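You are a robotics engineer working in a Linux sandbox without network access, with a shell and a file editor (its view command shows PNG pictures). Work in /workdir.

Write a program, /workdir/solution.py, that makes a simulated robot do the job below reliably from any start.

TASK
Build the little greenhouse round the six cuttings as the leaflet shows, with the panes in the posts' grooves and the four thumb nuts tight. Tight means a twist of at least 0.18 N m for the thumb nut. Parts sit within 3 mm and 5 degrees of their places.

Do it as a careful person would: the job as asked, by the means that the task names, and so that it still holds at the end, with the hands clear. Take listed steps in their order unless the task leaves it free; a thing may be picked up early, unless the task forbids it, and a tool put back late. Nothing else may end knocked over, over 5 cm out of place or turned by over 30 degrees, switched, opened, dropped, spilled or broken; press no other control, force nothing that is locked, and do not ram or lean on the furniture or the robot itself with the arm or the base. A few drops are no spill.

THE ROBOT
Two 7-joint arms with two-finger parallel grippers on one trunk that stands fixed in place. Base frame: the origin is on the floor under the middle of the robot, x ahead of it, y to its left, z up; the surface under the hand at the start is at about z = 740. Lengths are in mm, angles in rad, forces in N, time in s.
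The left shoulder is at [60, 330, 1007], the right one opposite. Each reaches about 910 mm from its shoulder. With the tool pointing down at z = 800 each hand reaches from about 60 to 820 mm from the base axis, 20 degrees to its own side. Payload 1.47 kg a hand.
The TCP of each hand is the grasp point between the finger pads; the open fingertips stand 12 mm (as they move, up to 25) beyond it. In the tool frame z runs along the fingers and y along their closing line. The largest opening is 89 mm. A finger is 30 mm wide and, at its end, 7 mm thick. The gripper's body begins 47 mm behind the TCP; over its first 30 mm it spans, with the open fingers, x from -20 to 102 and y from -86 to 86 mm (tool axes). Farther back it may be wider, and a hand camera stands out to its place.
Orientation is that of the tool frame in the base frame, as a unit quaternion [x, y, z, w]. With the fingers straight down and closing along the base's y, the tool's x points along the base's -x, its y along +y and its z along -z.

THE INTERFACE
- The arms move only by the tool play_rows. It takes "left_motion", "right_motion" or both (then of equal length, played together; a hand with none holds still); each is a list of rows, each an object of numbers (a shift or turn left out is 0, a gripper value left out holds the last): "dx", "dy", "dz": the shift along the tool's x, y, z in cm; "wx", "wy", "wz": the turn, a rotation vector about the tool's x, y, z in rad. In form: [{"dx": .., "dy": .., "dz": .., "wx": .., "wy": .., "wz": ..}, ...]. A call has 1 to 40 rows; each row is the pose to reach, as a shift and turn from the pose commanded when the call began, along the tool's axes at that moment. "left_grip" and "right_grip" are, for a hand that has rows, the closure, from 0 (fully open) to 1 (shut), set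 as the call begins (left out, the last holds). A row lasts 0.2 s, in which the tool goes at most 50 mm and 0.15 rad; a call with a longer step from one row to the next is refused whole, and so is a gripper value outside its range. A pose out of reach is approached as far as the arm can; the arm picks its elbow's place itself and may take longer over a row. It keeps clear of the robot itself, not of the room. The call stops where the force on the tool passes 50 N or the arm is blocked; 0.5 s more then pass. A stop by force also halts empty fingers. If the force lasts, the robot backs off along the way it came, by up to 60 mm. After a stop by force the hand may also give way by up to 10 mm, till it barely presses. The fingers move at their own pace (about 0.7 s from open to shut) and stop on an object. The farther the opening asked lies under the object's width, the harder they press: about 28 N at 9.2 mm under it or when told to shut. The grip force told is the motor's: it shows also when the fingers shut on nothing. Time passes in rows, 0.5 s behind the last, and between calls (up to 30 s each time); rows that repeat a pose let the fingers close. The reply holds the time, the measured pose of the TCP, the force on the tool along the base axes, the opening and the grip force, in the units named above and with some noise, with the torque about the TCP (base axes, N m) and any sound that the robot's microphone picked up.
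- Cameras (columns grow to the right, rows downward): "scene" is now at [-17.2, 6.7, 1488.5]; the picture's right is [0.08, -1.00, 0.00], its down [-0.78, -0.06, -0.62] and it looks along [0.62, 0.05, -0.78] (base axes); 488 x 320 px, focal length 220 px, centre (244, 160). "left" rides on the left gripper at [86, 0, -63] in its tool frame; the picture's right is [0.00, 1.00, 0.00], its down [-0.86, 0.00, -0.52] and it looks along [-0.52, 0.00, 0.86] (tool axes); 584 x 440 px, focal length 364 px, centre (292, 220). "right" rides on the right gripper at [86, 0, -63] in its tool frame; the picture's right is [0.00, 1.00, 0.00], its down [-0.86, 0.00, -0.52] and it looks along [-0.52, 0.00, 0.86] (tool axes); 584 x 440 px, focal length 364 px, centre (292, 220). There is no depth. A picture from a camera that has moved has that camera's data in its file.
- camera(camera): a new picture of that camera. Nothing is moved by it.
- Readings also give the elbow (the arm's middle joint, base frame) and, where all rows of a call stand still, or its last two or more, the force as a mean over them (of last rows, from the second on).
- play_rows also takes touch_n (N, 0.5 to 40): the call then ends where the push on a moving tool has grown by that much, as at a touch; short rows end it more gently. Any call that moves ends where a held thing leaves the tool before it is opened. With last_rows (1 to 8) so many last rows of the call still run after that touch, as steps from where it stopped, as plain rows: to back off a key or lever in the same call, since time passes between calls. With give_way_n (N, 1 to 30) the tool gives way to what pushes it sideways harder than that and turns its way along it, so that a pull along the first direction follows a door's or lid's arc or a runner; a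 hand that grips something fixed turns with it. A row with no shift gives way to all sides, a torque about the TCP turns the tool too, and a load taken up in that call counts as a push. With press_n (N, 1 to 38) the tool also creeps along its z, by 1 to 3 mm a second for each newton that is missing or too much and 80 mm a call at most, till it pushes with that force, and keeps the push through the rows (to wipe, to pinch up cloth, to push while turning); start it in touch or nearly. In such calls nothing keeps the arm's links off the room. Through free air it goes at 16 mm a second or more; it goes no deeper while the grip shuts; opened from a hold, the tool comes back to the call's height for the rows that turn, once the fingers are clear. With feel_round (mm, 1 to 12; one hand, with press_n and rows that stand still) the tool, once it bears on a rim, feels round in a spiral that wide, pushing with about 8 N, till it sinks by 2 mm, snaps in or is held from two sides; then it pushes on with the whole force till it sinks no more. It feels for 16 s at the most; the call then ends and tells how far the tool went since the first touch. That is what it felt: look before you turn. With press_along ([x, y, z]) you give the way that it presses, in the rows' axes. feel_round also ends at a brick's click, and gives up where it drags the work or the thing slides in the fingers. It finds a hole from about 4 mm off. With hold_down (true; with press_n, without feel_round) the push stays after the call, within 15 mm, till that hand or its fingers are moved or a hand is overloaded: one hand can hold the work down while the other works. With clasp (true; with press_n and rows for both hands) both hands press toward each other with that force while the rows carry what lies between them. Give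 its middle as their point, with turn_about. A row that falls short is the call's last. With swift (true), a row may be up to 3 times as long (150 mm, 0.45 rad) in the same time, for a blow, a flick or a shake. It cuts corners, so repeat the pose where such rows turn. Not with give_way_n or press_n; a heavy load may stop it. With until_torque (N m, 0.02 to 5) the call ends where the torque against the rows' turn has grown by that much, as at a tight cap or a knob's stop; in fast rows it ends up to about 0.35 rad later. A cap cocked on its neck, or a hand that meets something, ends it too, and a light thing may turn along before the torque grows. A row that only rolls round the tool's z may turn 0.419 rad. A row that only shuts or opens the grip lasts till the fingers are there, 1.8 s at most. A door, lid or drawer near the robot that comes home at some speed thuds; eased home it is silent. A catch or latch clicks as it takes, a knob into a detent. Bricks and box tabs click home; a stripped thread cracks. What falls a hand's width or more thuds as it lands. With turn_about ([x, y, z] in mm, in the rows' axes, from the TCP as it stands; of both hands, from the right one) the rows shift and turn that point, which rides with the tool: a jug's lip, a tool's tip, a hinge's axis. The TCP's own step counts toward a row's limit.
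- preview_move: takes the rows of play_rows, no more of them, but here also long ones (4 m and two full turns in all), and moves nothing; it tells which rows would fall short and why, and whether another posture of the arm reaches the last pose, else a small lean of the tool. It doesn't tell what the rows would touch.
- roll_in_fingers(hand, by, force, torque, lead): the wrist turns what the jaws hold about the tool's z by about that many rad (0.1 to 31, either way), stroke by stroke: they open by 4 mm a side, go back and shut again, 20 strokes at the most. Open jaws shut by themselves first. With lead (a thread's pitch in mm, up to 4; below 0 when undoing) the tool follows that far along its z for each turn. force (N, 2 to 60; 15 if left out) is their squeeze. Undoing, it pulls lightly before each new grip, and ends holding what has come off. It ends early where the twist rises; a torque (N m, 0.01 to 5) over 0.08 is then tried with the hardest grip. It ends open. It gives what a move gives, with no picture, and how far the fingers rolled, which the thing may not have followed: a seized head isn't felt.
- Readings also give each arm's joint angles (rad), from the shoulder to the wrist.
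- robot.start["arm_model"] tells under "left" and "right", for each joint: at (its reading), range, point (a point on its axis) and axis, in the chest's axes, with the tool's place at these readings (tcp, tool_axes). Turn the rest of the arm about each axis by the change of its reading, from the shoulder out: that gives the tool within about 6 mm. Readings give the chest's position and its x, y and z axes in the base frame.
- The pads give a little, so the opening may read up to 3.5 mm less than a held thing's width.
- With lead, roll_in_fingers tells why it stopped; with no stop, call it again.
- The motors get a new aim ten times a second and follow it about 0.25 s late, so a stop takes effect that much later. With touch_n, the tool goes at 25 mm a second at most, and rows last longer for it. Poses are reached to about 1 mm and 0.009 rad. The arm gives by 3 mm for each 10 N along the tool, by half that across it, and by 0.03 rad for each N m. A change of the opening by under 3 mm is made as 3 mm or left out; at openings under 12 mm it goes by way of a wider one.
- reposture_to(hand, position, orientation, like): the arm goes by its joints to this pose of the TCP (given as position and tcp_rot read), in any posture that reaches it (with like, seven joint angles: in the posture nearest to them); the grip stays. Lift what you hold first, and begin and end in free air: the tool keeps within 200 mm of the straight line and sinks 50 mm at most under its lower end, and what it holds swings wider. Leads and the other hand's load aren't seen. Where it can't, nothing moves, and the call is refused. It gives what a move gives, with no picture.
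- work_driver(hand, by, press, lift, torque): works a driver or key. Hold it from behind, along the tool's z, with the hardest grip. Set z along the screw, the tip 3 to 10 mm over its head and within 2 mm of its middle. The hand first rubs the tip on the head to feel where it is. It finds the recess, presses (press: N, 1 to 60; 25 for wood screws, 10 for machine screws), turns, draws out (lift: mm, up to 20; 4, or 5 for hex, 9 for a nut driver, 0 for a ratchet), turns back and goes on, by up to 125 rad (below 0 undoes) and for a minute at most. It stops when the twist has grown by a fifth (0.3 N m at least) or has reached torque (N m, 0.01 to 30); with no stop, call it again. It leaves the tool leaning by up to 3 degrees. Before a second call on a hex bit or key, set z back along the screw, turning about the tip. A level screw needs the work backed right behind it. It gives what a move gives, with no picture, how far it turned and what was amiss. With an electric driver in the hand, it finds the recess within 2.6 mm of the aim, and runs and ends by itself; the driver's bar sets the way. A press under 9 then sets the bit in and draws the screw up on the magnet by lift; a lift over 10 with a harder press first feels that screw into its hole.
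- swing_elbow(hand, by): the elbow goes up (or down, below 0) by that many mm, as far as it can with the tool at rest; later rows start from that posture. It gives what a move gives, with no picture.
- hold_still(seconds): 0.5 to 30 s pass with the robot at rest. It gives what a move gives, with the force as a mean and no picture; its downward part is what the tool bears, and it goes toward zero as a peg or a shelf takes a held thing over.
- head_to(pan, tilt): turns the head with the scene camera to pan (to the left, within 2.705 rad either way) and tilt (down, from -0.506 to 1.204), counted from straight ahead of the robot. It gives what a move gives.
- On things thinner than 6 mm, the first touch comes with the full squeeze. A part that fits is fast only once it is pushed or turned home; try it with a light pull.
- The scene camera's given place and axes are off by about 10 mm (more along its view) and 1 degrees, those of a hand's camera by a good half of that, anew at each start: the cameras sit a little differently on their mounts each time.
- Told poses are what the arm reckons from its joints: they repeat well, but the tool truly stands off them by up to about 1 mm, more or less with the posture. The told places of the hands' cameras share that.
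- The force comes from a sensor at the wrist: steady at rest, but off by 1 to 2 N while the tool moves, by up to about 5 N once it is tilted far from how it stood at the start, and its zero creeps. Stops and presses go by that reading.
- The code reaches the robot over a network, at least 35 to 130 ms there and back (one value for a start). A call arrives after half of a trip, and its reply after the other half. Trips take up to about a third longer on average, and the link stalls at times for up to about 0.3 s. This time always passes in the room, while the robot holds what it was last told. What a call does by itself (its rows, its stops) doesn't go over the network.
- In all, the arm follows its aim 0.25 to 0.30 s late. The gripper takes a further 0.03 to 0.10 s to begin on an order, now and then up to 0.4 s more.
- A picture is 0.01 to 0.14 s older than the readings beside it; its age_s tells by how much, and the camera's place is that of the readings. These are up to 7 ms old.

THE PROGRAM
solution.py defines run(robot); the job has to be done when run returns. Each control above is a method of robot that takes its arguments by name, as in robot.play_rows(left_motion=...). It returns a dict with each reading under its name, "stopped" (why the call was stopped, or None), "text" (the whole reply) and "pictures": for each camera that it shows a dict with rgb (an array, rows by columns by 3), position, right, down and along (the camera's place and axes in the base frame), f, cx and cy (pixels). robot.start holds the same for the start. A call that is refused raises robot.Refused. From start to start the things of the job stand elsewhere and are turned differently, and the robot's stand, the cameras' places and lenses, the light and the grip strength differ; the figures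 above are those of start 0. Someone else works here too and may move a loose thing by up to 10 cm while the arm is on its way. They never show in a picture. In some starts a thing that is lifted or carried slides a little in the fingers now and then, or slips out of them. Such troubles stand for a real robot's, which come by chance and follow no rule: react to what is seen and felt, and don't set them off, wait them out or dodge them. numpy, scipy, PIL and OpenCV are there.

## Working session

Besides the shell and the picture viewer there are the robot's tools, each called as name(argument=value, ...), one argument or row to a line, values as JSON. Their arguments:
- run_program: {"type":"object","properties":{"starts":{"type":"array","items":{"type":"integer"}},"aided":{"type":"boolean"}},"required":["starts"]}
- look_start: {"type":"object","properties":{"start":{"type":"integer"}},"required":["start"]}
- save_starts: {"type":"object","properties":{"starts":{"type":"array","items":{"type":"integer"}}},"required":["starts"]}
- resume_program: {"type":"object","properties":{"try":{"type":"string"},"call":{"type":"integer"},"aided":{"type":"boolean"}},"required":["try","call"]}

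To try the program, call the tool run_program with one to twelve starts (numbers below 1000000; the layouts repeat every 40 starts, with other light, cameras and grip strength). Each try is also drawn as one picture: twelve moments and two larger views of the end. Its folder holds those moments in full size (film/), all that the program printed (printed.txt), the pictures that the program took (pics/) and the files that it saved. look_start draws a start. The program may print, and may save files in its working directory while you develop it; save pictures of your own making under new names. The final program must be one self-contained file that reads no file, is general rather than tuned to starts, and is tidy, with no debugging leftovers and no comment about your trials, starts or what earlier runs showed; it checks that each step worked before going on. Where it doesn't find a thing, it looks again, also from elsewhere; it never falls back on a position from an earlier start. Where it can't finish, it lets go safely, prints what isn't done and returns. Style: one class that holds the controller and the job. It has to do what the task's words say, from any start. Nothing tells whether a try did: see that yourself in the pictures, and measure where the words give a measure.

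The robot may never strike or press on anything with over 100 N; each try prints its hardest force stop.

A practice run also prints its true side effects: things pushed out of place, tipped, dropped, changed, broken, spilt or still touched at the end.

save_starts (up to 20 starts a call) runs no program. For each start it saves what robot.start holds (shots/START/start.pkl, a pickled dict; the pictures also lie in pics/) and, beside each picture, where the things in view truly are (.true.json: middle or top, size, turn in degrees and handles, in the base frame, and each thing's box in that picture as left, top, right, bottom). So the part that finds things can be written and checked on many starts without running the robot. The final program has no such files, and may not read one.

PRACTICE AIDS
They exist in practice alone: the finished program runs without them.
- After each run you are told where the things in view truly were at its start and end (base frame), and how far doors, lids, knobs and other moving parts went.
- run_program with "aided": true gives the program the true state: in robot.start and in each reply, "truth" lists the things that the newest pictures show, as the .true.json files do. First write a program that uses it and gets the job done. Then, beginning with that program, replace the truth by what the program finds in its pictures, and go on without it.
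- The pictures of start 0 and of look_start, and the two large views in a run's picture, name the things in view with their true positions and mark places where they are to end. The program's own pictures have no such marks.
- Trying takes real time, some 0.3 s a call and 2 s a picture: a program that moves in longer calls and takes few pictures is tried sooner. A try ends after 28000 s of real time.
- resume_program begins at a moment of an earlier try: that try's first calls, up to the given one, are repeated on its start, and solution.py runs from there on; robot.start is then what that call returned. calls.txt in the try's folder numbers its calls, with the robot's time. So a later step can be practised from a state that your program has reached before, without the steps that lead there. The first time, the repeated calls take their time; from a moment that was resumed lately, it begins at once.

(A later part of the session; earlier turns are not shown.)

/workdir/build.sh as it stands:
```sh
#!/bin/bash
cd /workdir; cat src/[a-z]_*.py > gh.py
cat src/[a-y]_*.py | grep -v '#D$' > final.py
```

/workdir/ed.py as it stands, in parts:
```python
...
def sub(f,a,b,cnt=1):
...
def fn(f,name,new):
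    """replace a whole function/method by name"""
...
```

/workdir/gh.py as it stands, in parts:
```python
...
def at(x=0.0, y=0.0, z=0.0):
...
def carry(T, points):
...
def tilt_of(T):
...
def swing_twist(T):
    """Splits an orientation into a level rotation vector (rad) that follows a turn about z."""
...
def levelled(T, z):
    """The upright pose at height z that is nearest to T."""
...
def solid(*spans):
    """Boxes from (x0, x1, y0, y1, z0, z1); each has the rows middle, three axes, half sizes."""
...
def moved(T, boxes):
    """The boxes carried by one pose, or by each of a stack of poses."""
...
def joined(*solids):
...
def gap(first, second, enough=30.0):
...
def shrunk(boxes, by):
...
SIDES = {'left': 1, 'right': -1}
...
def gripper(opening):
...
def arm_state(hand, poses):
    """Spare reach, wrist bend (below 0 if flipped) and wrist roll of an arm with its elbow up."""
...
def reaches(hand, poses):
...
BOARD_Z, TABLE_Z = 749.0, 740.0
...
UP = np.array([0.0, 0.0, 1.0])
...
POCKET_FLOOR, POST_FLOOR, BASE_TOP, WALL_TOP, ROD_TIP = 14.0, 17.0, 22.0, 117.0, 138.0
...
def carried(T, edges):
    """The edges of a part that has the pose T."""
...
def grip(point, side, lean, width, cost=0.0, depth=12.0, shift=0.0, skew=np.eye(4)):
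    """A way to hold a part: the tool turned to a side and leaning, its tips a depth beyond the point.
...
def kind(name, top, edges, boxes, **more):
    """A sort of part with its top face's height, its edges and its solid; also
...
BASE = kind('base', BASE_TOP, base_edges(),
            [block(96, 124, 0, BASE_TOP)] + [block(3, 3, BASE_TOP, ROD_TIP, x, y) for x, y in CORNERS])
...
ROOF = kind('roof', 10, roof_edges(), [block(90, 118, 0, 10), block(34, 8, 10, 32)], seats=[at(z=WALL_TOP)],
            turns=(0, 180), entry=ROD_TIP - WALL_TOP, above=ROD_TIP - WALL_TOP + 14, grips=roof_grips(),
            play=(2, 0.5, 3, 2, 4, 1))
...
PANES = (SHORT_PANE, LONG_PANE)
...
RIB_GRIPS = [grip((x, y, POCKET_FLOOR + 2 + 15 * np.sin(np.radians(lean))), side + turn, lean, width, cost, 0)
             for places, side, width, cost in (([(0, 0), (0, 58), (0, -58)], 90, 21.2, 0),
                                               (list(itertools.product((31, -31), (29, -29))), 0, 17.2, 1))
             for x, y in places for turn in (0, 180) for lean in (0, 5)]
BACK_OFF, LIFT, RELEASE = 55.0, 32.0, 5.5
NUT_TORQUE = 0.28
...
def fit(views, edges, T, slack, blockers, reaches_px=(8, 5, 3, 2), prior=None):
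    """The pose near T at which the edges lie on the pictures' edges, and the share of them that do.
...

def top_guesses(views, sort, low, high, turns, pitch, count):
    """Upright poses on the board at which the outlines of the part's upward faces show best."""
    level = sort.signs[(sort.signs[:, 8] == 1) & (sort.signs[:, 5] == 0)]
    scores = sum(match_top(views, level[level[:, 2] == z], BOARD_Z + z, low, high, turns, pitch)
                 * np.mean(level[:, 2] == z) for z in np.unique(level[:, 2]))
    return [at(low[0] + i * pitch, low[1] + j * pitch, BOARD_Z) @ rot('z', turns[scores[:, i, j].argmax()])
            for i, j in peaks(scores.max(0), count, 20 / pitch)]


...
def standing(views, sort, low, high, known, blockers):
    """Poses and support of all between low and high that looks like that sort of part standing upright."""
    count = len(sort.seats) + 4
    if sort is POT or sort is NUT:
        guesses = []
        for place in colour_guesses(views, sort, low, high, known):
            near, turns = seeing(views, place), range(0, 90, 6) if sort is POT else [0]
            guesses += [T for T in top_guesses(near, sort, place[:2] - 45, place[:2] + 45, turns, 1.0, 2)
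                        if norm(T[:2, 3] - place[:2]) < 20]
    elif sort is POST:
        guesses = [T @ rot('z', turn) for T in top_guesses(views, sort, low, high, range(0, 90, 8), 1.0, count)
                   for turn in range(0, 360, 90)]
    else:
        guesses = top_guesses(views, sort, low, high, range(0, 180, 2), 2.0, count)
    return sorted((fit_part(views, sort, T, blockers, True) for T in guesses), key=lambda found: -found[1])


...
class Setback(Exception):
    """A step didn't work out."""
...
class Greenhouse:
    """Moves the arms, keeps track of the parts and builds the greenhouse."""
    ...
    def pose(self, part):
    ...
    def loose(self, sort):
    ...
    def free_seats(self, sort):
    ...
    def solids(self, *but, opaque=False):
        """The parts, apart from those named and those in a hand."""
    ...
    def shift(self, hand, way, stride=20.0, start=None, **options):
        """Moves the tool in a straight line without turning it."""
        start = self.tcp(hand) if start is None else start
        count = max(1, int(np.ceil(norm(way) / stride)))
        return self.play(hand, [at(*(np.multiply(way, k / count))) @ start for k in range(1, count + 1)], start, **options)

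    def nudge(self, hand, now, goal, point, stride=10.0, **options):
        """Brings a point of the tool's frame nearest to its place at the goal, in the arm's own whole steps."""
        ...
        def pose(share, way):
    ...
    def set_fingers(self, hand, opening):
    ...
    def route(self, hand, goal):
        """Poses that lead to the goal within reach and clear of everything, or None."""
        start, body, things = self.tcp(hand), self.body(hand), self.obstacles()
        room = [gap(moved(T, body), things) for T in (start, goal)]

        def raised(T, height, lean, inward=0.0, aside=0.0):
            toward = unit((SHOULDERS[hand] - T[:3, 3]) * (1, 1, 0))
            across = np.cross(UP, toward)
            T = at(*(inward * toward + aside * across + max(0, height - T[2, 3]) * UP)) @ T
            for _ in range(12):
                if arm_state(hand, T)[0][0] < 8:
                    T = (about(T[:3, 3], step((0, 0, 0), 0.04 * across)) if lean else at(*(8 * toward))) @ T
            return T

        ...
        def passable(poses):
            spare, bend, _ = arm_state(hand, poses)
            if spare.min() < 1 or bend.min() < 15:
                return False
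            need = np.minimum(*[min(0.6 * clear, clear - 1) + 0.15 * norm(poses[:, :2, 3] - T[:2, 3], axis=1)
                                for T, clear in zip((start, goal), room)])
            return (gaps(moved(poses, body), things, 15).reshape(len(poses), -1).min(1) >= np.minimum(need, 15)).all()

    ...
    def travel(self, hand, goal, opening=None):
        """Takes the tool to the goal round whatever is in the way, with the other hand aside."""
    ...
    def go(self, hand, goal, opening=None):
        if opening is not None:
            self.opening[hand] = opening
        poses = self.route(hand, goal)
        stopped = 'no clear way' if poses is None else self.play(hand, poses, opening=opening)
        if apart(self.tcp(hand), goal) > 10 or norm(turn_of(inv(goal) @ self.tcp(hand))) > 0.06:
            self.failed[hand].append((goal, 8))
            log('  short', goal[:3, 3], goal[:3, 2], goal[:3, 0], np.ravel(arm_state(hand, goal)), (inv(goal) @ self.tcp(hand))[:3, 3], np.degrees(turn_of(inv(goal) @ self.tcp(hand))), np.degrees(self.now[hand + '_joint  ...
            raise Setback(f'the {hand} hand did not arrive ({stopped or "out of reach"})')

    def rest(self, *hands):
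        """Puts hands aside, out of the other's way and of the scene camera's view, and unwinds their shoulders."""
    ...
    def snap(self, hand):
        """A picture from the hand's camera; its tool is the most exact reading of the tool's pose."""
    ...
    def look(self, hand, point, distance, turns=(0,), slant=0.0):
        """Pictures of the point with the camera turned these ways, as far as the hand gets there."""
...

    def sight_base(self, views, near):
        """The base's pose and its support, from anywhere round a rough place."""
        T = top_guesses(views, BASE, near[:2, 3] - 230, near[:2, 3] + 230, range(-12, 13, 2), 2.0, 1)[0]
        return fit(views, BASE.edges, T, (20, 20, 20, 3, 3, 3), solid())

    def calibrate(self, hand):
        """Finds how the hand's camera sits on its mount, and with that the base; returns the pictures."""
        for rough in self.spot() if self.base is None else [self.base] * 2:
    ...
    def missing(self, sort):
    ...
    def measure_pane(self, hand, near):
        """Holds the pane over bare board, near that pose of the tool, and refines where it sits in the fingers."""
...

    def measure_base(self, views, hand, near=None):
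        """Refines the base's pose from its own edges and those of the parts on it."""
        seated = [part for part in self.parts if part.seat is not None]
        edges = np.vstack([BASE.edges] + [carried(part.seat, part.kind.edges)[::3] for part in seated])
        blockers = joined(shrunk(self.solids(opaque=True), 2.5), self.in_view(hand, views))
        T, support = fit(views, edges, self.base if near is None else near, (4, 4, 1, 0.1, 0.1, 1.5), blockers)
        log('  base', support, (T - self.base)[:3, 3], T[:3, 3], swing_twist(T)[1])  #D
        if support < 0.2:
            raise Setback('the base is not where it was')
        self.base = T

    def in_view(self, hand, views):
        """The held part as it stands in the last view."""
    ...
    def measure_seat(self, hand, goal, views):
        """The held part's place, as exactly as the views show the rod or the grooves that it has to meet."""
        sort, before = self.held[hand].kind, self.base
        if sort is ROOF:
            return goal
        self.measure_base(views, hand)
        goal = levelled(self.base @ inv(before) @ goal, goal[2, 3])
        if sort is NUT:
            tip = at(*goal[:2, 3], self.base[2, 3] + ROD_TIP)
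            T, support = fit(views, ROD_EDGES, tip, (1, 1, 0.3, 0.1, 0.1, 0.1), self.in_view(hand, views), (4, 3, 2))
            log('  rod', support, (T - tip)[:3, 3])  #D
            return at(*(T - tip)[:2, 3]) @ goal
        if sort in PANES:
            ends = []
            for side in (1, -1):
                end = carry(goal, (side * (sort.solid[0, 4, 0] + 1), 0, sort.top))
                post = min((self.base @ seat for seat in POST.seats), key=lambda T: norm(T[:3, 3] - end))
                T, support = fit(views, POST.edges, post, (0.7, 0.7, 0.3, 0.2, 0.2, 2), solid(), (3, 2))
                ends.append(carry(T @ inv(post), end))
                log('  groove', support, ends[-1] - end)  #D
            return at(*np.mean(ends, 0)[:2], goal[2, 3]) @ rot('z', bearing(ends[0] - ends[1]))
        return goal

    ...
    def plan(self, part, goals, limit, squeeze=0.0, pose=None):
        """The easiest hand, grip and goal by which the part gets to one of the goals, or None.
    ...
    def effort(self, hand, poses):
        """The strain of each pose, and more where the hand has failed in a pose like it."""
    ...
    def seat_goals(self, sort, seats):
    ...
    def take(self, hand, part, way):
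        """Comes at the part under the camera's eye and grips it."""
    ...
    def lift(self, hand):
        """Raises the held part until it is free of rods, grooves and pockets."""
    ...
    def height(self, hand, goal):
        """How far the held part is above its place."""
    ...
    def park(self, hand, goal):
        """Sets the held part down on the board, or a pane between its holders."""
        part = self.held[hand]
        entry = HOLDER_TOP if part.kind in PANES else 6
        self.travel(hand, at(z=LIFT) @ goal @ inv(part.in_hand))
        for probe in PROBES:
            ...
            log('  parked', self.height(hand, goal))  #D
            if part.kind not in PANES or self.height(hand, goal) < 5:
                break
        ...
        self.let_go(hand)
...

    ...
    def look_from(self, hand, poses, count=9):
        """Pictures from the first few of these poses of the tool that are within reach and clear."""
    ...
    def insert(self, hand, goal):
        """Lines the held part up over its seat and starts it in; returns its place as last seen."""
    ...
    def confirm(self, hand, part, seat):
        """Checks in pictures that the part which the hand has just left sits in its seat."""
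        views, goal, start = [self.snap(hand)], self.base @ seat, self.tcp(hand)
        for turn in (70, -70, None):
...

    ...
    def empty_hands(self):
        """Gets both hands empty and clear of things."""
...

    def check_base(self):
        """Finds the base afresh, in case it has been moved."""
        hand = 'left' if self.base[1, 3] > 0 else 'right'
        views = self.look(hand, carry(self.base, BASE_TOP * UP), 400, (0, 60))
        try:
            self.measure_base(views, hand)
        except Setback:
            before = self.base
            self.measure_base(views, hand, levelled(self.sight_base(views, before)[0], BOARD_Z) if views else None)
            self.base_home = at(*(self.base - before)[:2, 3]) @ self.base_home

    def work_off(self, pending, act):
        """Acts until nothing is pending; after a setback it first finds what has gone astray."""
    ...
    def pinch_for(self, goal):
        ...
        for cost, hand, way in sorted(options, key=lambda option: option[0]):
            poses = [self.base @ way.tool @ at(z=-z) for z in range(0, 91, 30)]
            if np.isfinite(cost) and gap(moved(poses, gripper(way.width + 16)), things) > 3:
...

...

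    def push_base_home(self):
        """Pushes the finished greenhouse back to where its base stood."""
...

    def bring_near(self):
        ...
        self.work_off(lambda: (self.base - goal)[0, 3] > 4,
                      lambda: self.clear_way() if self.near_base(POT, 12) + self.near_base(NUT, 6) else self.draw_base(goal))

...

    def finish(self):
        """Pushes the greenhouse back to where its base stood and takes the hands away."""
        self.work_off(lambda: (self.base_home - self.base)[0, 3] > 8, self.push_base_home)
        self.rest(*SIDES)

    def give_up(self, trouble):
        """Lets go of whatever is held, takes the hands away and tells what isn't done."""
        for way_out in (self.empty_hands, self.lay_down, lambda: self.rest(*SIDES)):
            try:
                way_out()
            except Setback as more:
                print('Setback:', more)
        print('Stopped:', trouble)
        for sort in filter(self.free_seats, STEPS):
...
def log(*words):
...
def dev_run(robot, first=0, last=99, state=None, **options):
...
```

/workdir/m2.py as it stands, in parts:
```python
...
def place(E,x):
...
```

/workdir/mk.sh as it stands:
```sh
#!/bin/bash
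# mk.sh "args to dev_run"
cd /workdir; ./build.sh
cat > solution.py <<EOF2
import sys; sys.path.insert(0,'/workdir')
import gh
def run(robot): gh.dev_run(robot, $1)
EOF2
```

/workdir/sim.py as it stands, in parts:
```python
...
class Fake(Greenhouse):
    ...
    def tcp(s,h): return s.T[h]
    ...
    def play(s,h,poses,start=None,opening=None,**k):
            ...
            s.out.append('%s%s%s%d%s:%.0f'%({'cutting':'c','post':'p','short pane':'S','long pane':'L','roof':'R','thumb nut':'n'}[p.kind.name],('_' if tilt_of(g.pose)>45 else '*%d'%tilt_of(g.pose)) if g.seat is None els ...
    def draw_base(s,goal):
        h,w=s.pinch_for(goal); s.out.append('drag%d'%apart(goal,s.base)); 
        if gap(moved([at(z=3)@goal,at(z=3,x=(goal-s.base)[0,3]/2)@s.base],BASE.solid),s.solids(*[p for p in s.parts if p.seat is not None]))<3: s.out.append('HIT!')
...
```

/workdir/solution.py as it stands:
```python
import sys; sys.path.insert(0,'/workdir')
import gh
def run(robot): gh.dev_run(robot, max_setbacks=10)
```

```bash
cd /workdir/runs; awk '/stage 6 done/{p=1} p' 027_start120/log.txt | grep -v "  base\|  grip\| rod\|standing\|  off" | cut -c1-250 | head -42;  echo; awk '/stage 6 done/{p=1} p' 027_start121/log.txt | grep "short \[\|move" | cut -c1-200 | head -9
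```

```text
450 707s == stage 6 done; cpu 1
450 707s move thumb nut right seat lean 0 3.01 0.00 [-143.13 -150.07 -0.43] 0.00 [73.31 -104.21 126.71]
455 719s  measure thumb nut 0.81 0.81 [0.34 -0.1 -0.08] err far
458 723s  measure thumb nut 0.72 0.63 [0.09 -0.07 -0.11] err far
459 724s  shut 25.20 [0.09 0.57 -0.41] [-0.6, 0.0, 0.1]
469 736s  touched touch@4 10.66 [-0.2, 0.2, 0.8]
470 738s  press 0 0 10.66 [0. 0. 0.] [-0.1, 0.3, 2.9]
471 739s  touched touch@3 10.56 [0.0, 0.4, 1.3]
472 741s  press 0 0 10.56 [0. 0. 0.] [0.1, 0.2, 2.7]
474 746s  press 2 0 6.63 [0.1 -1.2 -3.9] [-2.0, -1.9, 1.1]
475 748s  press 0 0 4.33 [0.7 -0.2 -2.3] [-1.6, -2.6, 1.8]
476 811s  rolled 0.20 38.00 7
477 873s  rolled -1.09 38.00 6
478 873s  stop roll_in_fingers the twist at the wrist rose to the torque asked for
478 915s  rolled the twist at the wrist rose to the torque asked for -1.74 37.60 for
481 917s  confirm thumb nut 0.65 [0.07 -0.34 1.29] [0.5 -0.06 0.23] err far
481 917s move thumb nut left park 0 lean 0 4.03 1.00 [-79.73 175.23 1.34] 0.02 [-76.19 207.78 0.75]
484 925s  measure thumb nut 0.83 0.85 [0.5 -0.35 -0.09] err far
487 929s  measure thumb nut 0.73 0.66 [-0.19 -0.04 0.15] err far
489 931s  shut 24.80 [0.15 0.34 0.84] [0.1, 0.1, -0.7]
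495 940s  parked -0.16
498 943s  measure thumb nut 0.80 0.80 [-0.49 0.32 0.06] err far
498 943s move thumb nut left seat lean 0 2.41 0.00 [-76.56 207.34 0.81] 0.07 [-76.39 -101.97 127.75]
502 950s  measure thumb nut 0.79 0.88 [0.67 0.03 0.48] err far
505 954s  measure thumb nut 0.73 0.70 [-0.03 0.04 0.46] err far
506 956s  shut 25.20 [0.4 -0.29 -0.54] [-0.1, -0.1, -0.9]
516 970s  touched touch@4 6.02 [0.1, -0.5, -0.5]
517 972s  press 0 0 6.02 [0. 0. 0.] [-1.1, 1.9, 1.5]
518 1036s  rolled 2.43 38.00 7
519 1097s  rolled 0.13 38.00 6
520 1097s  stop roll_in_fingers the twist at the wrist rose to the torque asked for
520 1130s  rolled the twist at the wrist rose to the torque asked for -0.68 38.00 for
523 1132s  confirm thumb nut 0.83 [-0.31 -0.24 -1.23] [0.23 -0.1 -0.03] err far
523 1132s move thumb nut left park 0 lean -10 4.93 2.00 [-37.17 -162.59 -0.99] 0.01 [-105.19 -210.09 -1.06]
527 1142s  measure thumb nut 0.71 0.79 [-0.17 -0.9 0.72] err far
530 1146s  measure thumb nut 0.69 0.66 [-0.23 -0.2 0.29] err far
532 1148s  shut 26.40 [0.04 0.05 1.15] [-0.2, 0.0, -1.5]
538 1156s  parked 0.37
541 1158s  measure thumb nut 0.79 0.79 [-0.9 0.64 0.] err far
541 1158s move thumb nut left seat lean 0 3.15 0.00 [-105.33 -209.84 -1.06] 0.04 [76.55 101.85 125.94]
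545 1166s  measure thumb nut 0.81 0.85 [0.44 -0.22 0.55] err far
548 1170s  measure thumb nut 0.74 0.63 [-0.01 -0.07 0.28] err far

644 1020s move thumb nut left seat lean 0 2.64 0.00 [23.9 190.88 0.08] 0.06 [75. 103. 127.]
671 1199s move thumb nut right seat lean 0 2.53 0.00 [-108.69 -255.38 0.2] 0.76 [-75.17 102.87 127.13]
700 1396s move thumb nut left seat lean 0 2.59 0.00 [84.93 189.69 0.22] 0.05 [-74.68 -103.23 127.18]
727 1587s move thumb nut right park 0 lean -30 12.02 6.00 [-105.82 134.99 -0.25] 2.76 [-81.49 -214.17 -0.94]
747 1624s move thumb nut right seat lean 0 4.03 0.00 [-80.28 -213.33 -1.02] 0.00 [75.19 -102.86 126.06]
776 1809s  short [482.8 18.54 771.8] [0.85 0. -0.53] [0.53 0. 0.85] [314.44 -45.66 157.29] [182.12 -481.93 -291.49] [-0.04 -58.3 0.3] [-29.51 -31. -1.89 126.91 -1.09 84.11 -31.11] clock: 1808.9 left_p
780 1816s  short [482.71 18.46 772.1] [0.85 0. -0.53] [0.53 0. 0.85] [314.55 -45.63 157.21] [310.5 20.24 -68.67] [21.81 -26.22 -22.02] [19.82 22.8 29.91 79.3 -42.91 77.29 86.57] clock: 1816.1 left_pos
784 1823s  short [482.76 18.48 771.91] [0.85 0. -0.53] [0.53 0. 0.85] [314.43 -45.63 157.2] [311.33 20.96 -70.01] [22.14 -26.64 -22.39] [18.28 23.72 32.6 78.09 -43.89 78.78 87.2] clock: 1822.6 left_po
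788 1829s  short [482.58 18.41 772.12] [0.85 0. -0.53] [0.53 0. 0.85] [314.55 -45.61 157.14] [310.55 20.55 -69.4] [22.15 -26.68 -21.97] [19.19 23.61 31.28 78.09 -43.32 78.61 86.57] clock: 1829.3 left_
```

```bash
cd /workdir/runs; for s in 122 148; do grep -B3 -A9 "SLIP" 027_start$s/log.txt | cut -c1-170 | grep -v " stop play"; echo =========; done
```

```text
268 437s  measure post 0.79 0.73 [-0.4 -0.1 -0.33] err [-0.6 -0.1 -0.5] yaw 0 tilt 0/0
270 439s  shut 24.00 [-0.84 -0.28 0.36] [-0.3, 0.3, 0.0]
273 443s SLIP post [607.67 335.94 889.52] since 4.20 from [579.35 407.86 748.5]
273 443s SETBACK a post slipped out
279 451s  base 0.67 [-0.1 -0.1 0.74] [601.67 64.05 749.41] 0.52
279 451s TRUE [([579.0, 407.0, 799.0], -180.0, 0)]
290 469s  standing post 0.83 True
290 469s  add post True [-22.34 343.21 -0.17] 0.13 err [0.4 0.2 0.2] yaw -0 tilt 0/0
290 469s move post left seat lean 0 0.84 0.00 [-21.48 281.81 -0.11] 0.00 [-75.93 102.31 16.59]
292 475s  measure post 0.87 0.87 [-0.47 -0.25 -0.26] err [-0.2 -0.4 0.] yaw -0 tilt 0/0
295 478s  measure post 0.74 0.75 [-0.04 0.12 0.01] err [-0.2 -0.3 0.1] yaw -0 tilt 0/0
296 480s  shut 24.00 [-0.02 0.09 0.01] [-0.4, 0.6, 0.1]
--
560 869s  measure roof 0.75 0.62 [-0.05 -0.12 0.02] err [0.6 -0.8 0.1] yaw 0 tilt 0/0
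561 870s  shut 16.10 [-0.52 -0.01 0.29] [-0.6, 0.6, 0.1]
563 872s SLIP roof [603.09 63.12 893.59] since 1.70 from [602.63 63.23 866.15]
563 872s SETBACK a roof slipped out
569 880s  base 0.00 [0. 0. 0.] [601.9 63.9 749.42] 0.63
569 880s  base 0.04 [-26.21 35.32 -0.36] [575.7 99.22 749.06] 0.51
569 880s SETBACK the base is not where it was
573 886s  base 0.00 [0. 0. 0.] [601.9 63.9 749.42] 0.63
573 886s  base 0.06 [-22.17 34.76 -0.39] [579.73 98.66 749.03] 0.64
573 886s SETBACK the base is not where it was
577 891s  base 0.00 [0. 0. 0.] [601.9 63.9 749.42] 0.63
577 891s  base 0.03 [30.36 35.29 -0.46] [632.26 99.19 748.96] -0.00
=========
202 346s  measure cutting 0.55 0.63 [-0. 0.05 0.7] err [-1.2 -0.4 0.] yaw -0 tilt 83/83
204 349s  shut 45.60 [1.03 0.2 -0.24] [-0.1, -0.7, -0.1]
207 356s SLIP cutting [436.28 -210.3 782.54] since 7.00 from [458.45 -205.48 766.73]
207 356s SETBACK a cutting slipped out
214 371s  base 0.71 [0.2 -1.06 1.63] [564.62 64.54 749.52] -0.01
214 371s TRUE [([426.0, -199.0, 791.0], 112.0, 0)]
226 394s  unwind right [-60.62 -33.4 20.51 126.62 11.12 85.2 -44.29]
229 400s  standing cutting 0.57 True
229 400s  add cutting True [-138.34 -262.99 -0.26] 0.06 err [0.2 0.5 0.3] yaw -1 tilt 0/0
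229 400s move cutting right seat lean 0 2.64 0.90 [-138.34 -262.99 -0.26] 0.06 [-31.01 -57.99 13.48]
231 405s  measure cutting 0.02 0.02 [-4.53 -1.81 0.07] err far
231 405s SETBACK a cutting is not where it was
--
273 472s  measure post 0.65 0.65 [0.04 -0.41 0.44] err [-0.5 -0.2 0.4] yaw 1 tilt 0/0
274 474s  shut 24.10 [0.3 -0.26 0.11] [-0.4, 0.2, 0.4]
277 479s SLIP post [470.37 129.88 906.35] since 5.20 from [429.39 469.62 749.38]
277 479s SETBACK a post slipped out
283 486s  base 0.69 [-0.38 -1.19 1.29] [564.64 64.6 749.65] -0.01
283 486s TRUE [([464.0, 204.0, 799.0], 1.0, 0)]
294 504s  standing post 0.83 True
294 504s  add post True [-101.16 138.67 -0.16] 0.06 err [-0.5 -0.8 0.5] yaw -0 tilt 0/0
294 504s move post left seat lean 0 0.84 0.00 [-134.69 343.42 -0.09] 0.06 [75.01 102.99 16.35]
296 509s  measure post 0.79 0.79 [-0.46 -0.21 -0.18] err [-0.5 -0.2 0.4] yaw 0 tilt 0/0
299 513s  measure post 0.69 0.61 [-0.13 -0.07 0.16] err [-0.5 -0.2 0.5] yaw 0 tilt 0/0
301 515s  shut 24.10 [0.14 0.29 1.48] [-0.5, 0.4, 0.4]
--
523 876s  measure roof 0.86 0.84 [0.05 0.02 0.1] err [-0.2 -0.4 0.4] yaw -0 tilt 0/0
525 879s  shut 16.00 [0.57 -0.52 0.29] [-1.1, 0.2, 0.0]
528 882s SLIP roof [608.06 455.14 913.64] since 3.40 from [608.79 454.52 749.39]
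528 882s SETBACK a roof slipped out
534 891s  base 0.58 [-0.36 -0.06 -0.03] [564.81 65.06 749.3] 0.35
534 891s TRUE [([612.0, 452.0, 765.0], -39.0, 0)]
545 909s  standing roof 0.88 True
545 909s  add roof True [46.6 386.93 -0.05] 0.08 err [-0.6 0. 0.3] yaw 0 tilt 0/0
545 909s move roof left seat lean 0 1.27 0.00 [46.6 386.93 -0.05] 0.08 [0. 0. 116.7]
551 917s  base 0.62 [0.26 0.06 -0.15] [565.07 65.13 749.15] 0.36
553 920s  measure roof 0.89 0.89 [0.28 0.01 0.17] err [-0.3 0. 0.4] yaw 0 tilt 0/0
556 924s  measure roof 0.79 0.84 [-0.27 -0.23 -0.09] err [-0.6 -0.2 0.3] yaw 0 tilt 0/0
=========
```

```bash
cd /workdir/runs; awk '$1>=535 && $1<=562' 027_start122/log.txt | cut -c1-170; echo; awk '/stage 6 done/{p=1} p' 027_start148/log.txt | grep -v "  grip\| rod\|standing\|  off\|measure\|base 0.[3-9]" | cut -c1-250 | head -48; grep -c unwind 027*/log.txt
```

```text
535 838s  grip roof 0.72 [-0.04 0.18 -0.07] [-0.09 0.13 -0.04]
535 838s  off [-0.03 -1.13 35.68] [-0.08 -0.01 -0.07]
537 839s  grip roof 0.72 [0.01 0.02 0.03] [0.01 -0.05 -0.]
537 839s  off [0.03 0.77 25.18] [-0.07 0.06 -0.07]
539 842s  enter None 7.33 [-0.5, 0.4, -2.4] [-0.06, -0.07, 0.0]
540 844s  touched None -0.23 [-1.4, 1.0, 4.0]
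541 846s  press 0 0 -0.23 [0.1 0.1 0.] [-0.4, 0.4, -0.8]
544 848s  base 0.14 [-0.13 -0.3 0.] [601.84 63.82 749.41] 0.59
544 848s SETBACK the base is not where it was
548 854s  base 0.59 [-0.66 0.38 0.] [601.31 64.51 749.41] 0.54
548 854s move roof left seat lean 0 1.26 0.00 [1.14 -1.13 116.36] 0.20 [0. 0. 116.59]
555 863s  base 0.72 [0.59 -0.61 0.01] [601.9 63.9 749.42] 0.63
557 865s  measure roof 0.81 0.83 [0.22 -0.03 0.35] err [0.7 -0.6 0.1] yaw 0 tilt 0/0
560 869s  measure roof 0.75 0.62 [-0.05 -0.12 0.02] err [0.6 -0.8 0.1] yaw 0 tilt 0/0
561 870s  shut 16.10 [-0.52 -0.01 0.29] [-0.6, 0.6, 0.1]

571 944s == stage 6 done; cpu 2
571 944s move thumb nut right seat lean 0 2.49 0.00 [-169.57 153.76 0.26] 0.03 [75.51 -102.63 126.85]
572 950s  unwind left [27.67 -44.4 -39.3 125.02 -26.3 92.19 -3.61]
582 967s  shut 26.90 [0.23 -0.16 -0.29] [0.3, 0.7, 0.6]
591 981s  touched touch@4 5.74 [0.5, 0.4, 0.9]
592 983s  press 0 0 5.74 [0. 0.1 0.] [-0.9, -1.3, 2.4]
593 1045s  rolled 3.44 40.00 7
594 1104s  rolled 2.14 40.90 6
595 1104s  stop roll_in_fingers the twist at the wrist rose to the torque asked for
595 1138s  rolled the twist at the wrist rose to the torque asked for 1.64 40.30 for
598 1141s  confirm thumb nut 0.73 [-0.14 0.72 -0.4] [-0.6 0.04 -0.13] err far
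598 1141s move thumb nut right seat lean 0 2.65 0.00 [-190.77 -138.62 -0.03] 0.01 [-73.86 -103.82 126.59]
606 1155s  shut 26.30 [-0.6 0.22 0.28] [0.1, 0.5, 0.2]
620 1171s  touched touch@4 6.19 [0.8, 0.9, 0.6]
621 1173s  press 0 0 6.19 [0.1 0. 0.] [0.0, 0.3, 2.8]
622 1236s  rolled 1.89 38.90 7
623 1306s  rolled -1.31 38.10 7
624 1306s  stop roll_in_fingers the twist at the wrist rose to the torque asked for
624 1330s  rolled the twist at the wrist rose to the torque asked for -1.51 38.10 for
627 1333s  confirm thumb nut 0.78 [-0.34 0.58 -0.71] [-0.52 -0.06 -0.09] err far
627 1333s move thumb nut right park 0 lean -10 5.47 2.00 [23.46 -162.55 0.91] 0.01 [-83.77 -211.98 -0.04]
636 1347s  shut 26.90 [0.26 0.83 -0.21] [-0.2, 0.4, 0.2]
642 1358s  parked 0.13
645 1360s move thumb nut right seat lean 0 3.00 0.00 [-83.18 -212.12 -0.04] 0.04 [-75.52 102.62 126.96]
653 1373s  shut 26.90 [0.06 0.3 -0.38] [0.2, 0.3, 0.0]
664 1386s  touched touch@4 5.37 [0.1, 0.9, 0.3]
665 1388s  press 0 0 5.37 [0. 0. 0.] [-1.7, 2.1, 1.6]
666 1450s  rolled 1.57 40.00 7
667 1510s  rolled -0.82 38.90 6
668 1510s  stop roll_in_fingers the twist at the wrist rose to the torque asked for
668 1542s  rolled the twist at the wrist rose to the torque asked for -1.12 38.10 for
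671 1544s  confirm thumb nut 0.77 [-0.2 0.36 -1.51] [-0.49 0.12 0.05] err far
671 1544s move thumb nut right park 20 lean 30 11.94 6.00 [-205.3 339.83 0.48] 59.42 [-173.76 281.65 2.75]
680 1557s  shut 26.90 [0.11 -0.97 -1.66] [-0.5, 1.0, -0.8]
686 1567s  parked 0.97
689 1570s move thumb nut left seat lean 0 4.13 0.00 [-174.17 282.61 0.15] 0.00 [74.38 103.45 127.12]
689 1570s  short [330. -500. 1080.] [0. 0. -1.] [1. 0. 0.] [247.06 84.07 32.2] [37.3 -807.7 254.1] [15.9 27.55 -58.62] [53.8 40.68 10.89 95.91 -28.48 15.01 25.78] clock: 1569.9 left_position: [331.4, 501.8, 1079.0] left_tcp_rot: [1.0, -0.002, -0.002,
689 1570s SETBACK the right hand did not arrive (no clear way)
689 1570s  short [330. -500. 1080.] [0. 0. -1.] [1. 0. 0.] [247.06 84.07 32.2] [37.3 -807.7 254.1] [15.9 27.55 -58.62] [53.8 40.68 10.89 95.91 -28.48 15.01 25.78] clock: 1569.9 left_position: [331.4, 501.8, 1079.0] left_tcp_rot: [1.0, -0.002, -0.002,
689 1570s  short [330. -500. 1080.] [0. 0. -1.] [1. 0. 0.] [247.06 84.07 32.2] [37.3 -807.7 254.1] [15.9 27.55 -58.62] [53.8 40.68 10.89 95.91 -28.48 15.01 25.78] clock: 1569.9 left_position: [331.4, 501.8, 1079.0] left_tcp_rot: [1.0, -0.002, -0.002,
689 1570s  base 0.00 [0. 0. 0.] [564.08 67.2 748.88] 0.34
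689 1570s  base 0.00 [0. 0. 0.] [564.08 67.2 748.88] 0.34
689 1570s SETBACK the base is not where it was
689 1570s  short [330. -500. 1080.] [0. 0. -1.] [1. 0. 0.] [247.06 84.07 32.2] [37.3 -807.7 254.1] [15.9 27.55 -58.62] [53.8 40.68 10.89 95.91 -28.48 15.01 25.78] clock: 1569.9 left_position: [331.4, 501.8, 1079.0] left_tcp_rot: [1.0, -0.002, -0.002,
689 1570s  short [330. -500. 1080.] [0. 0. -1.] [1. 0. 0.] [247.06 84.07 32.2] [37.3 -807.7 254.1] [15.9 27.55 -58.62] [53.8 40.68 10.89 95.91 -28.48 15.01 25.78] clock: 1569.9 left_position: [331.4, 501.8, 1079.0] left_tcp_rot: [1.0, -0.002, -0.002,
689 1570s  base 0.00 [0. 0. 0.] [564.08 67.2 748.88] 0.34
689 1570s  base 0.00 [0. 0. 0.] [564.08 67.2 748.88] 0.34
689 1570s SETBACK the base is not where it was
027_start120/log.txt:9
027_start121/log.txt:13
027_start122/log.txt:4
027_start148/log.txt:9
```

```bash
cd /workdir; python3 - <<'E'
from ed import *
# routes: tolerate a start that is already at a limit; rise if there is no way
sub(J,"""        room = [gap(moved(T, body), things) for T in (start, goal)]
""","""        room = [gap(moved(T, body), things) for T in (start, goal)]
        spare_now, bend_now, _ = np.ravel(arm_state(hand, start))
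""")
sub(J,"if spare.min() < 1 or bend.min() < 15:","if spare.min() < min(1, spare_now - 1) or bend.min() < min(15, bend_now - 3):")
sub(J,"""        poses = self.route(hand, goal)
        stopped =""","""        poses = self.route(hand, goal)
        if poses is None and self.tcp(hand)[2, 3] < 1000 and reaches(hand, goal):
            self.shift(hand, 60 * UP, 10)
            poses = self.route(hand, goal)
        stopped =""")
fn(J,'pinch_for','''
    def pinch_for(self, goal, grips):
        """A hand and one of the grips that serve to slide the base to the goal."""
        things = joined(self.fixtures, self.solids(), moved(self.base, BASE.solid[1:]))
        options = [(way.cost + self.effort(hand, np.array([T @ way.tool @ at(z=z) for T in (self.base, goal) for z in (0, -90)])).sum(),
                    hand, way) for hand in SIDES for way in grips]
        for cost, hand, way in sorted(options, key=lambda option: option[0]):
            poses = [T @ way.tool @ at(z=-z) for z in range(0, 91, 30) for T in [self.base]]
            if np.isfinite(cost) and gap(moved(poses, gripper(way.width + 16)), things) > 2:
                return hand, way
        raise Setback('no hand can take hold of the base')
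'''.replace("[T @ way.tool @ at(z=-z) for z in range(0, 91, 30) for T in [self.base]]","[self.base @ way.tool @ at(z=-z) for z in range(0, 91, 30)]"))
fn(J,'draw_base','''
    def slide_base(self, goal, grips, ease=0):
        """Slides the base to the goal; with ease the hand rises so far and takes weight off it."""
        hand, way = self.pinch_for(goal, grips)
        self.travel(hand, self.base @ way.tool @ at(z=-90), way.width + 16)
        view = self.snap(hand)
        self.measure_base([view], hand)
        if self.nudge(hand, view.tool, self.base @ way.tool, np.zeros(3), 5, touch_n=5):
            raise Setback('the hand met something on its way to the base')
        width = self.set_fingers(hand, 0)
        start, before = self.tcp(hand), levelled(self.base, BOARD_Z)
        self.shift(hand, ease * UP)
        log('  eased', self.now[hand + '_wrist_force'])  #D
        stopped = self.nudge(hand, self.tcp(hand), at(z=ease) @ levelled(goal, BOARD_Z) @ inv(before) @ start, np.zeros(3), 6)
        log('  slid', width, stopped, self.now[hand + '_wrist_force'], self.now[hand + '_wrist_torque'])  #D
        self.shift(hand, -ease * UP)
        self.base = levelled(self.tcp(hand) @ inv(start) @ before, BOARD_Z)
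        self.set_fingers(hand, way.width + 16)
        self.shift(hand, -90 * self.tcp(hand)[:3, 2], 12)
        self.measure_base([self.snap(hand)], hand)
''')
fn(J,'push_base_home','')
sub(J,"self.draw_base(goal))","self.slide_base(goal, RIB_GRIPS))")
fn(J,'finish','''
    def finish(self):
        """Slides the greenhouse back by its handle to where its base stood, and takes the hands away."""
        for _ in range(3):
            try:
                if norm((self.base_home - self.base)[:2, 3]) > 2.2:
                    self.slide_base(self.base_home, HANDLE_GRIPS, 3)
            except Setback as trouble:
                print('Setback:', trouble)
                self.empty_hands()
                self.check_base()
        self.rest(*SIDES)
''')
sub(B,"BACK_OFF, LIFT","""HANDLE_GRIPS = [grip((0, 0, WALL_TOP + 25 + 15 * np.sin(np.radians(abs(lean)))), side, lean, 16.0)
                for side in (0, 180) for lean in range(-35, 36, 5)]
BACK_OFF, LIFT""")
fn(J,'check_base','''
    def check_base(self):
        """Finds the base afresh, in case it has been moved; it is taken to be in place if something hides it."""
        hand, before = 'left' if self.base[1, 3] > 0 else 'right', self.base
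        views = self.look(hand, carry(self.base, BASE_TOP * UP), 400, (0, 60))
        if views and not self.shows_base(views, hand):
            T, support = self.sight_base(views, before)
            if support > 0.3 and self.shows_base(views, hand, levelled(T, BOARD_Z)):
                self.base_home = at(*(self.base - before)[:2, 3]) @ self.base_home
''')
fn(J,'measure_base','''
    def base_edges(self):
        """The edges of the base and of the parts on it."""
        return np.vstack([BASE.edges] + [carried(part.seat, part.kind.edges)[::3] for part in self.parts if part.seat is not None])

    def shows_base(self, views, hand, near=None):
        """Refines the base's pose if the views show it."""
        blockers = joined(shrunk(self.solids(opaque=True), 2.5), self.in_view(hand, views))
        T, support = fit(views, self.base_edges(), self.base if near is None else near, (4, 4, 1, 0.1, 0.1, 1.5), blockers)
        log('  base', support, (T - self.base)[:3, 3], T[:3, 3], swing_twist(T)[1])  #D
        if support > 0.2:
            self.base = T
        return support > 0.2

    def measure_base(self, views, hand):
        if not self.shows_base(views, hand):
            raise Setback('the base is not where it was')
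''')
fn(J,'sight_base','''
    def sight_base(self, views, near):
        """The base's pose and its support, from anywhere round a rough place."""
        top = BASE.edges if self.free_seats(ROOF) else carried(ROOF.seats[0], ROOF.edges)
        T = top_guesses(views, top, near[:2, 3] - 230, near[:2, 3] + 230, range(-12, 13, 2), 2.0, 1)[0]
        return fit(views, top, T, (20, 20, 20, 3, 3, 3), solid())
''')
sub(C,"def top_guesses(views, sort, low","def top_guesses(views, edges, low")
sub(C,"    level = sort.signs[(sort.signs[:, 8] == 1) & (sort.signs[:, 5] == 0)]","    level = edges[(edges[:, 8] == 1) & (edges[:, 5] == 0)]")
sub(C,"top_guesses(near, sort,","top_guesses(near, sort.signs,")
sub(C,"top_guesses(views, sort,","top_guesses(views, sort.signs,",2)
sub(J,"""            self.measure_base(views, hand)
            goal = self.base @ seat
            T, support = fit_seated""","""            if part.kind is not ROOF:
                self.shows_base(views, hand)
            goal = self.base @ seat
            T, support = fit_seated""")
sub(J,"        views, goal, start = [self.snap(hand)], self.base @ seat, self.tcp(hand)","        views, start = [self.snap(hand)], self.tcp(hand)")
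sub(J,"""        count = max(1, int(np.ceil(norm(way) / stride)))
        return self.play(hand, [at""","""        count = int(np.ceil(norm(way) / stride))
        return self.play(hand, [at""")
E
sed -i 's/def draw_base(s,goal):/def slide_base(s,goal,grips,ease=0):/; s/s.pinch_for(goal);/s.pinch_for(goal,grips);/' sim.py
grep -n "stage 7 done" runs/027_start12[01]/log.txt; ./mk.sh "first=8,state='/workdir/runs/027_start121/state7.pkl'"
```

```text
runs/027_start120/log.txt:464:613 1573s == stage 7 done; cpu 8
runs/027_start121/log.txt:493:774 1802s == stage 7 done; cpu 9
```

resume_program(
  try="027_start121",
  call=774,
  aided=true,
)

```text
start 121: the program ran to its end; ended at 1858 s after 33 calls; force stops 0; side effects: none; picture: runs/028_start121/film.png
truly, at the start (base frame, mm): cocoon cutting middle [556.0, -28.0, 791.0], turned 178.0 degrees; cocoon cutting middle [556.0, -329.0, 791.0], turned -105.0 degrees; cocoon cutting middle [721.0, -412.0, 791.0], turned 66.0 degrees; cocoon cutting middle [529.0, -484.0, 763.0], turned -94.0 degrees; cocoon cutting middle [640.0, -413.0, 791.0], turned -66.0 degrees; cocoon cutting middle [716.0, -160.0, 791.0], turned -36.0 degrees; corner post middle [580.0, 420.0, 799.0], turned 0.0 degrees; corner post middle [580.0, 358.0, 799.0], turned -180.0 degrees; corner post middle [580.0, 296.0, 799.0], turned -90.0 degrees; corner post middle [580.0, 234.0, 799.0], turned 90.0 degrees; long pane middle [835.0, -285.0, 796.0], turned -90.0 degrees; long pane middle [790.0, -285.0, 796.0], turned -90.0 degrees; short pane middle [745.0, -285.0, 796.0], turned -90.0 degrees; short pane middle [700.0, -285.0, 796.0], turned -90.0 degrees; greenhouse roof middle [757.0, 371.0, 765.0],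 turned 82.0 degrees; thumb nut middle [592.0, 150.0, 755.0], turned 94.0 degrees
truly, at the end (base frame, mm): cocoon cutting middle [683.0, 15.0, 805.0], turned 180.0 degrees; cocoon cutting middle [744.0, 16.0, 805.0], turned -90.0 degrees; cocoon cutting middle [745.0, -43.0, 805.0], turned -90.0 degrees; cocoon cutting middle [745.0, 73.0, 805.0], turned 90.0 degrees; cocoon cutting middle [681.0, 74.0, 805.0], turned 0.0 degrees; cocoon cutting middle [682.0, -42.0, 805.0], turned 0.0 degrees; corner post middle [788.0, -88.0, 816.0], turned 90.0 degrees; corner post middle [789.0, 118.0, 816.0], turned 180.0 degrees; corner post middle [639.0, 119.0, 816.0], turned -90.0 degrees; corner post middle [638.0, -88.0, 816.0], turned 0.0 degrees; long pane middle [788.0, 15.0, 818.0], turned -90.0 degrees; long pane middle [639.0, 16.0, 818.0], turned 90.0 degrees; short pane middle [715.0, 119.0, 818.0], turned 180.0 degrees; short pane middle [713.0, -88.0, 818.0], turned -180.0 degrees; greenhouse roof middle [713.0, 15.0, 882.0], turned 90.0 degrees; thumb nut middle [789.0, 118.0, 882.0], turned 147.0 degrees
ok
```

```bash
cd /workdir/runs; cut -c1-200 028_start121/log.txt; cat 028_start121/joints.txt | tail -12
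```

```text
775 1806s  unwind right [4.98 -35.58 -26.53 126.28 -14.78 86.52 -15.93]
778 1811s  base 0.82 [-0.21 0.06 -0.27] [622.6 18.9 748.86] 0.15
781 1818s  eased [1.6, -0.9, -4.6]
782 1822s  slid 16.00 None [-3.8, 0.8, -8.0] [0.0, 0.04, 0.05]
786 1826s  base 0.80 [0.35 -0.04 -0.05] [712.62 16.54 748.95] -0.39
788 1828s  base 0.80 [-0.07 -0.06 -0.] [712.55 16.48 748.94] -0.38
791 1834s  eased [1.3, -1.3, -3.2]
792 1835s  slid 16.00 None [-4.9, 1.8, -5.1] [-0.2, 0.06, 0.05]
796 1840s  base 0.80 [0.44 0.07 -0.16] [712.64 16.67 748.84] -0.41
798 1841s  base 0.78 [-0.02 -0.09 0.19] [712.62 16.59 749.03] -0.42
801 1848s  eased [0.9, -0.2, -4.3]
802 1849s  slid 16.00 None [-4.7, 2.2, -7.2] [-0.16, 0.07, -0.12]
806 1854s  base 0.79 [1.25 -1.64 0.48] [712.69 15.89 749.48] -0.37
807 1858s == stage 8 done; cpu 0
793 left [710.  16. 908.] [ 12.  48.  28.  64. -31.  61.  41.] [ 300.  256. 1167.]
794 left [709.  16. 908.] [ 12.  48.  27.  64. -31.  61.  41.] [ 299.  256. 1168.]
795 left [689.  16. 997.] [ 12.  41.  28.  62. -28.  70.  40.] [ 276.  257. 1198.]
797 left [686.  17. 994.] [ 12.  40.  29.  63. -28.  69.  39.] [ 275.  260. 1201.]
799 left [709.  15. 908.] [ 12.  47.  26.  65. -30.  60.  41.] [ 297.  254. 1170.]
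800 left [710.  15. 907.] [ 12.  47.  26.  65. -30.  60.  41.] [ 297.  254. 1170.]
801 left [710.  15. 907.] [ 12.  47.  26.  65. -30.  60.  41.] [ 297.  254. 1170.]
802 left [710.  16. 908.] [ 13.  48.  26.  63. -30.  61.  41.] [ 299.  252. 1167.]
803 left [710.  16. 908.] [ 13.  48.  26.  64. -30.  61.  41.] [ 298.  252. 1168.]
804 left [710.  16. 907.] [ 13.  48.  26.  64. -30.  61.  41.] [ 298.  253. 1168.]
805 left [690.  16. 997.] [ 14.  41.  26.  61. -27.  70.  39.] [ 275.  254. 1198.]
807 left [ 331.  502. 1079.] [-26. -31.  -4. 127.  -2.  84. -30.] [ -36.  287. 1285.]
```

```bash
cd /workdir; python3 - <<'E'
from ed import *
fn(J,'slide_base','''
    def slide_base(self, goal, grips, ease=0):
        """Slides the base to the goal; with ease the hand rises so far and takes weight off it."""
        hand, way = self.pinch_for(goal, grips)
        self.travel(hand, self.base @ way.tool @ at(z=-90), way.width + 16)
        view = self.snap(hand)
        self.measure_base([view], hand)
        if self.nudge(hand, view.tool, self.base @ way.tool, np.zeros(3), 5, touch_n=5):
            raise Setback('the hand met something on its way to the base')
        width = self.set_fingers(hand, 0)
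        self.shift(hand, ease * UP)
        for _ in range(3):
            start, before = self.tcp(hand), levelled(self.base, BOARD_Z)
            stopped = self.nudge(hand, start, levelled(goal, BOARD_Z) @ inv(before) @ start, np.zeros(3), 6)
            log('  slid', width, stopped, self.now[hand + '_wrist_force'], self.now[hand + '_wrist_torque'])  #D
            self.base = levelled(self.tcp(hand) @ inv(start) @ before, BOARD_Z)
            if stopped or not self.shows_base([self.snap(hand)], hand) or norm((goal - self.base)[:2, 3]) < 1.2:
                break
        self.shift(hand, -ease * UP)
        self.set_fingers(hand, way.width + 16)
        self.shift(hand, -90 * self.tcp(hand)[:3, 2], 12)
        self.measure_base([self.snap(hand)], hand)
''')
sub(J,"        for _ in range(3):\n            try:\n                if norm((self.base_home - self.base)[:2, 3]) > 2.2:","        for _ in range(2):\n            try:\n                if norm((self.base_home - self.base)[:2, 3]) > 2.2:")
E
./build.sh; grep "stage 0" runs/027_start1{22,48}/log.txt; cat > solution.py <<'E'
import sys; sys.path.insert(0,'/workdir')
import gh
from gh import *
def stages(self):
    def stress():
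        for k in range(14):
            sort=PANES[k%2]; part=sorted(self.loose(sort),key=lambda p:p.pose[0,3])[0]
            home=levelled(part.pose,BOARD_Z)
            m=self.plan(part,self.seat_goals(sort,sort.seats[:1]),50)
            self.take(m.hand,part,m.way); self.lift(m.hand)
            above=at(z=sort.above)@m.goal.pose@inv(part.in_hand)
            self.look_from(m.hand,[above@at(y=s) for s in (60,-60)])
            self.measure_pane(m.hand,above)
            self.park(m.hand,home)
    return [stress]
Greenhouse.stages=stages
def run(robot): gh.dev_run(robot,state='/workdir/runs/027_start148/state0.pkl')
E
```

```text
runs/027_start122/log.txt:62 118s == stage 0 done; cpu 17
runs/027_start148/log.txt:74 138s == stage 0 done; cpu 18
```

resume_program(
  try="027_start148",
  call=74,
  aided=true,
)

```text
start 148: the program ran to its end; ended at 449 s after 215 calls; force stops 0; side effects: none; picture: runs/029_start148/film.png
truly, at the start (base frame, mm): cocoon cutting middle [477.0, -101.0, 791.0], turned 72.0 degrees; cocoon cutting middle [514.0, -429.0, 763.0], turned 14.0 degrees; cocoon cutting middle [368.0, 15.0, 791.0], turned 99.0 degrees; cocoon cutting middle [388.0, -231.0, 791.0], turned -138.0 degrees; cocoon cutting middle [767.0, -237.0, 791.0], turned 3.0 degrees; cocoon cutting middle [595.0, -376.0, 791.0], turned -24.0 degrees; corner post middle [430.0, 470.0, 799.0], turned 0.0 degrees; corner post middle [430.0, 408.0, 799.0], turned -180.0 degrees; corner post middle [430.0, 346.0, 799.0], turned -90.0 degrees; corner post middle [430.0, 284.0, 799.0], turned 90.0 degrees; long pane middle [685.0, -235.0, 796.0], turned -90.0 degrees; long pane middle [640.0, -235.0, 796.0], turned -90.0 degrees; short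 pane middle [595.0, -235.0, 796.0], turned -90.0 degrees; short pane middle [550.0, -235.0, 796.0], turned -90.0 degrees; greenhouse roof middle [609.0, 455.0, 765.0], turned -37.0 degrees; thumb nut middle [353.0, 406.0, 752.0], turned -71.0 degrees
truly, at the end (base frame, mm): cocoon cutting middle [477.0, -101.0, 791.0], turned 72.0 degrees; cocoon cutting middle [514.0, -429.0, 763.0], turned 14.0 degrees; cocoon cutting middle [368.0, 15.0, 791.0], turned 99.0 degrees; cocoon cutting middle [388.0, -231.0, 791.0], turned -138.0 degrees; cocoon cutting middle [767.0, -237.0, 791.0], turned 3.0 degrees; cocoon cutting middle [595.0, -376.0, 791.0], turned -24.0 degrees; corner post middle [430.0, 470.0, 799.0], turned 0.0 degrees; corner post middle [430.0, 408.0, 799.0], turned -180.0 degrees; corner post middle [430.0, 346.0, 799.0], turned -90.0 degrees; corner post middle [430.0, 284.0, 799.0], turned 90.0 degrees; long pane middle [685.0, -235.0, 796.0], turned -90.0 degrees; long pane middle [641.0, -225.0, 796.0], turned -90.0 degrees; short pane middle [595.0, -235.0, 796.0], turned -90.0 degrees; short pane middle [550.0, -237.0, 796.0], turned -90.0 degrees; greenhouse roof middle [609.0, 455.0, 765.0], turned -37.0 degrees; thumb nut middle [353.0, 406.0, 752.0], turned -71.0 degrees
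FAILED Setback('a long pane slipped out')
```

```bash
cd /workdir/runs; grep "end \|SLIP\|parked\|sound\|Error\|Setback" 029_start148/log.txt | cut -c1-120
```

```text
90 164s  end 0.9658573 [0.13 0. -0.48] -0.20
94 174s  parked 0.30
113 198s  end 0.9653004 [0. 0. 0.] -0.00
118 210s  parked 7.19
122 216s  parked 7.38
126 221s  parked 6.99
130 226s  parked 7.09
134 231s  parked 6.98
138 236s  parked 6.68
142 241s  parked 6.78
146 246s  parked 6.28
150 251s  parked 6.47
154 257s  parked 6.54
158 262s  parked 7.27
162 267s  parked 7.42
181 288s  end 0.98304176 [-1.35 -0. 1.19] 0.40
185 298s  parked -1.43
203 322s  end 0.98994243 [0.45 0. -0.54] -0.60
208 335s  parked 0.99
225 356s  end 0.98156303 [-0.97 -0. -0.26] 0.20
229 366s  parked 0.37
248 390s  end 0.99121094 [-0.32 0. 2.04] -0.40
253 403s  parked 4.81
271 424s  end 0.97575927 [-0.84 -0. -0.74] -0.00
275 433s  parked 0.95
289 449s SLIP long pane [624.59 -196.95 939.69] since 4.40 from [639.82 -227.4 748.23]
    raise Setback(f'a {part.kind.name} slipped out')
gh.Setback: a long pane slipped out
```

```bash
cd /workdir; python3 - <<'E'
from ed import *
sub(J,"if part.kind not in PANES or self.height(hand, goal) < 5:","if part.kind not in PANES or self.height(hand, goal) < 15:")
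E
./build.sh; cat > stress.py <<'E'
import gh
from gh import *
def stress(sorts,n):
  def stages(self):
    k=[0]
    def act():
        k[0]+=1; sort=sorts[k[0]%len(sorts)]
        for s in sorts:
            if self.missing(s): raise RuntimeError('lost '+s.name)
        parts=[p for p in self.loose(sort) if tilt_of(p.pose)<5]
        part=sorted(parts,key=lambda p:p.pose[0,3])[0] if sort in PANES else parts[self.random.integers(len(parts))]
        home=levelled(part.pose,BOARD_Z)
        m=self.plan(part,self.seat_goals(sort,sort.seats),50)
        if m is None: return
        self.take(m.hand,part,m.way); self.lift(m.hand)
        above=at(z=sort.above)@m.goal.pose@inv(part.in_hand)
        self.travel(m.hand,above)
        self.park(m.hand,home)
    return [lambda: self.work_off(lambda: k[0]<n, act)]
  Greenhouse.stages=stages
E
cat > solution.py <<'E'
import sys; sys.path.insert(0,'/workdir')
import gh, stress
stress.stress(gh.PANES,50)
def run(robot): gh.dev_run(robot,state='/workdir/runs/027_start122/state0.pkl',max_setbacks=10,draw=False)
E
```

```text
(no output)
```

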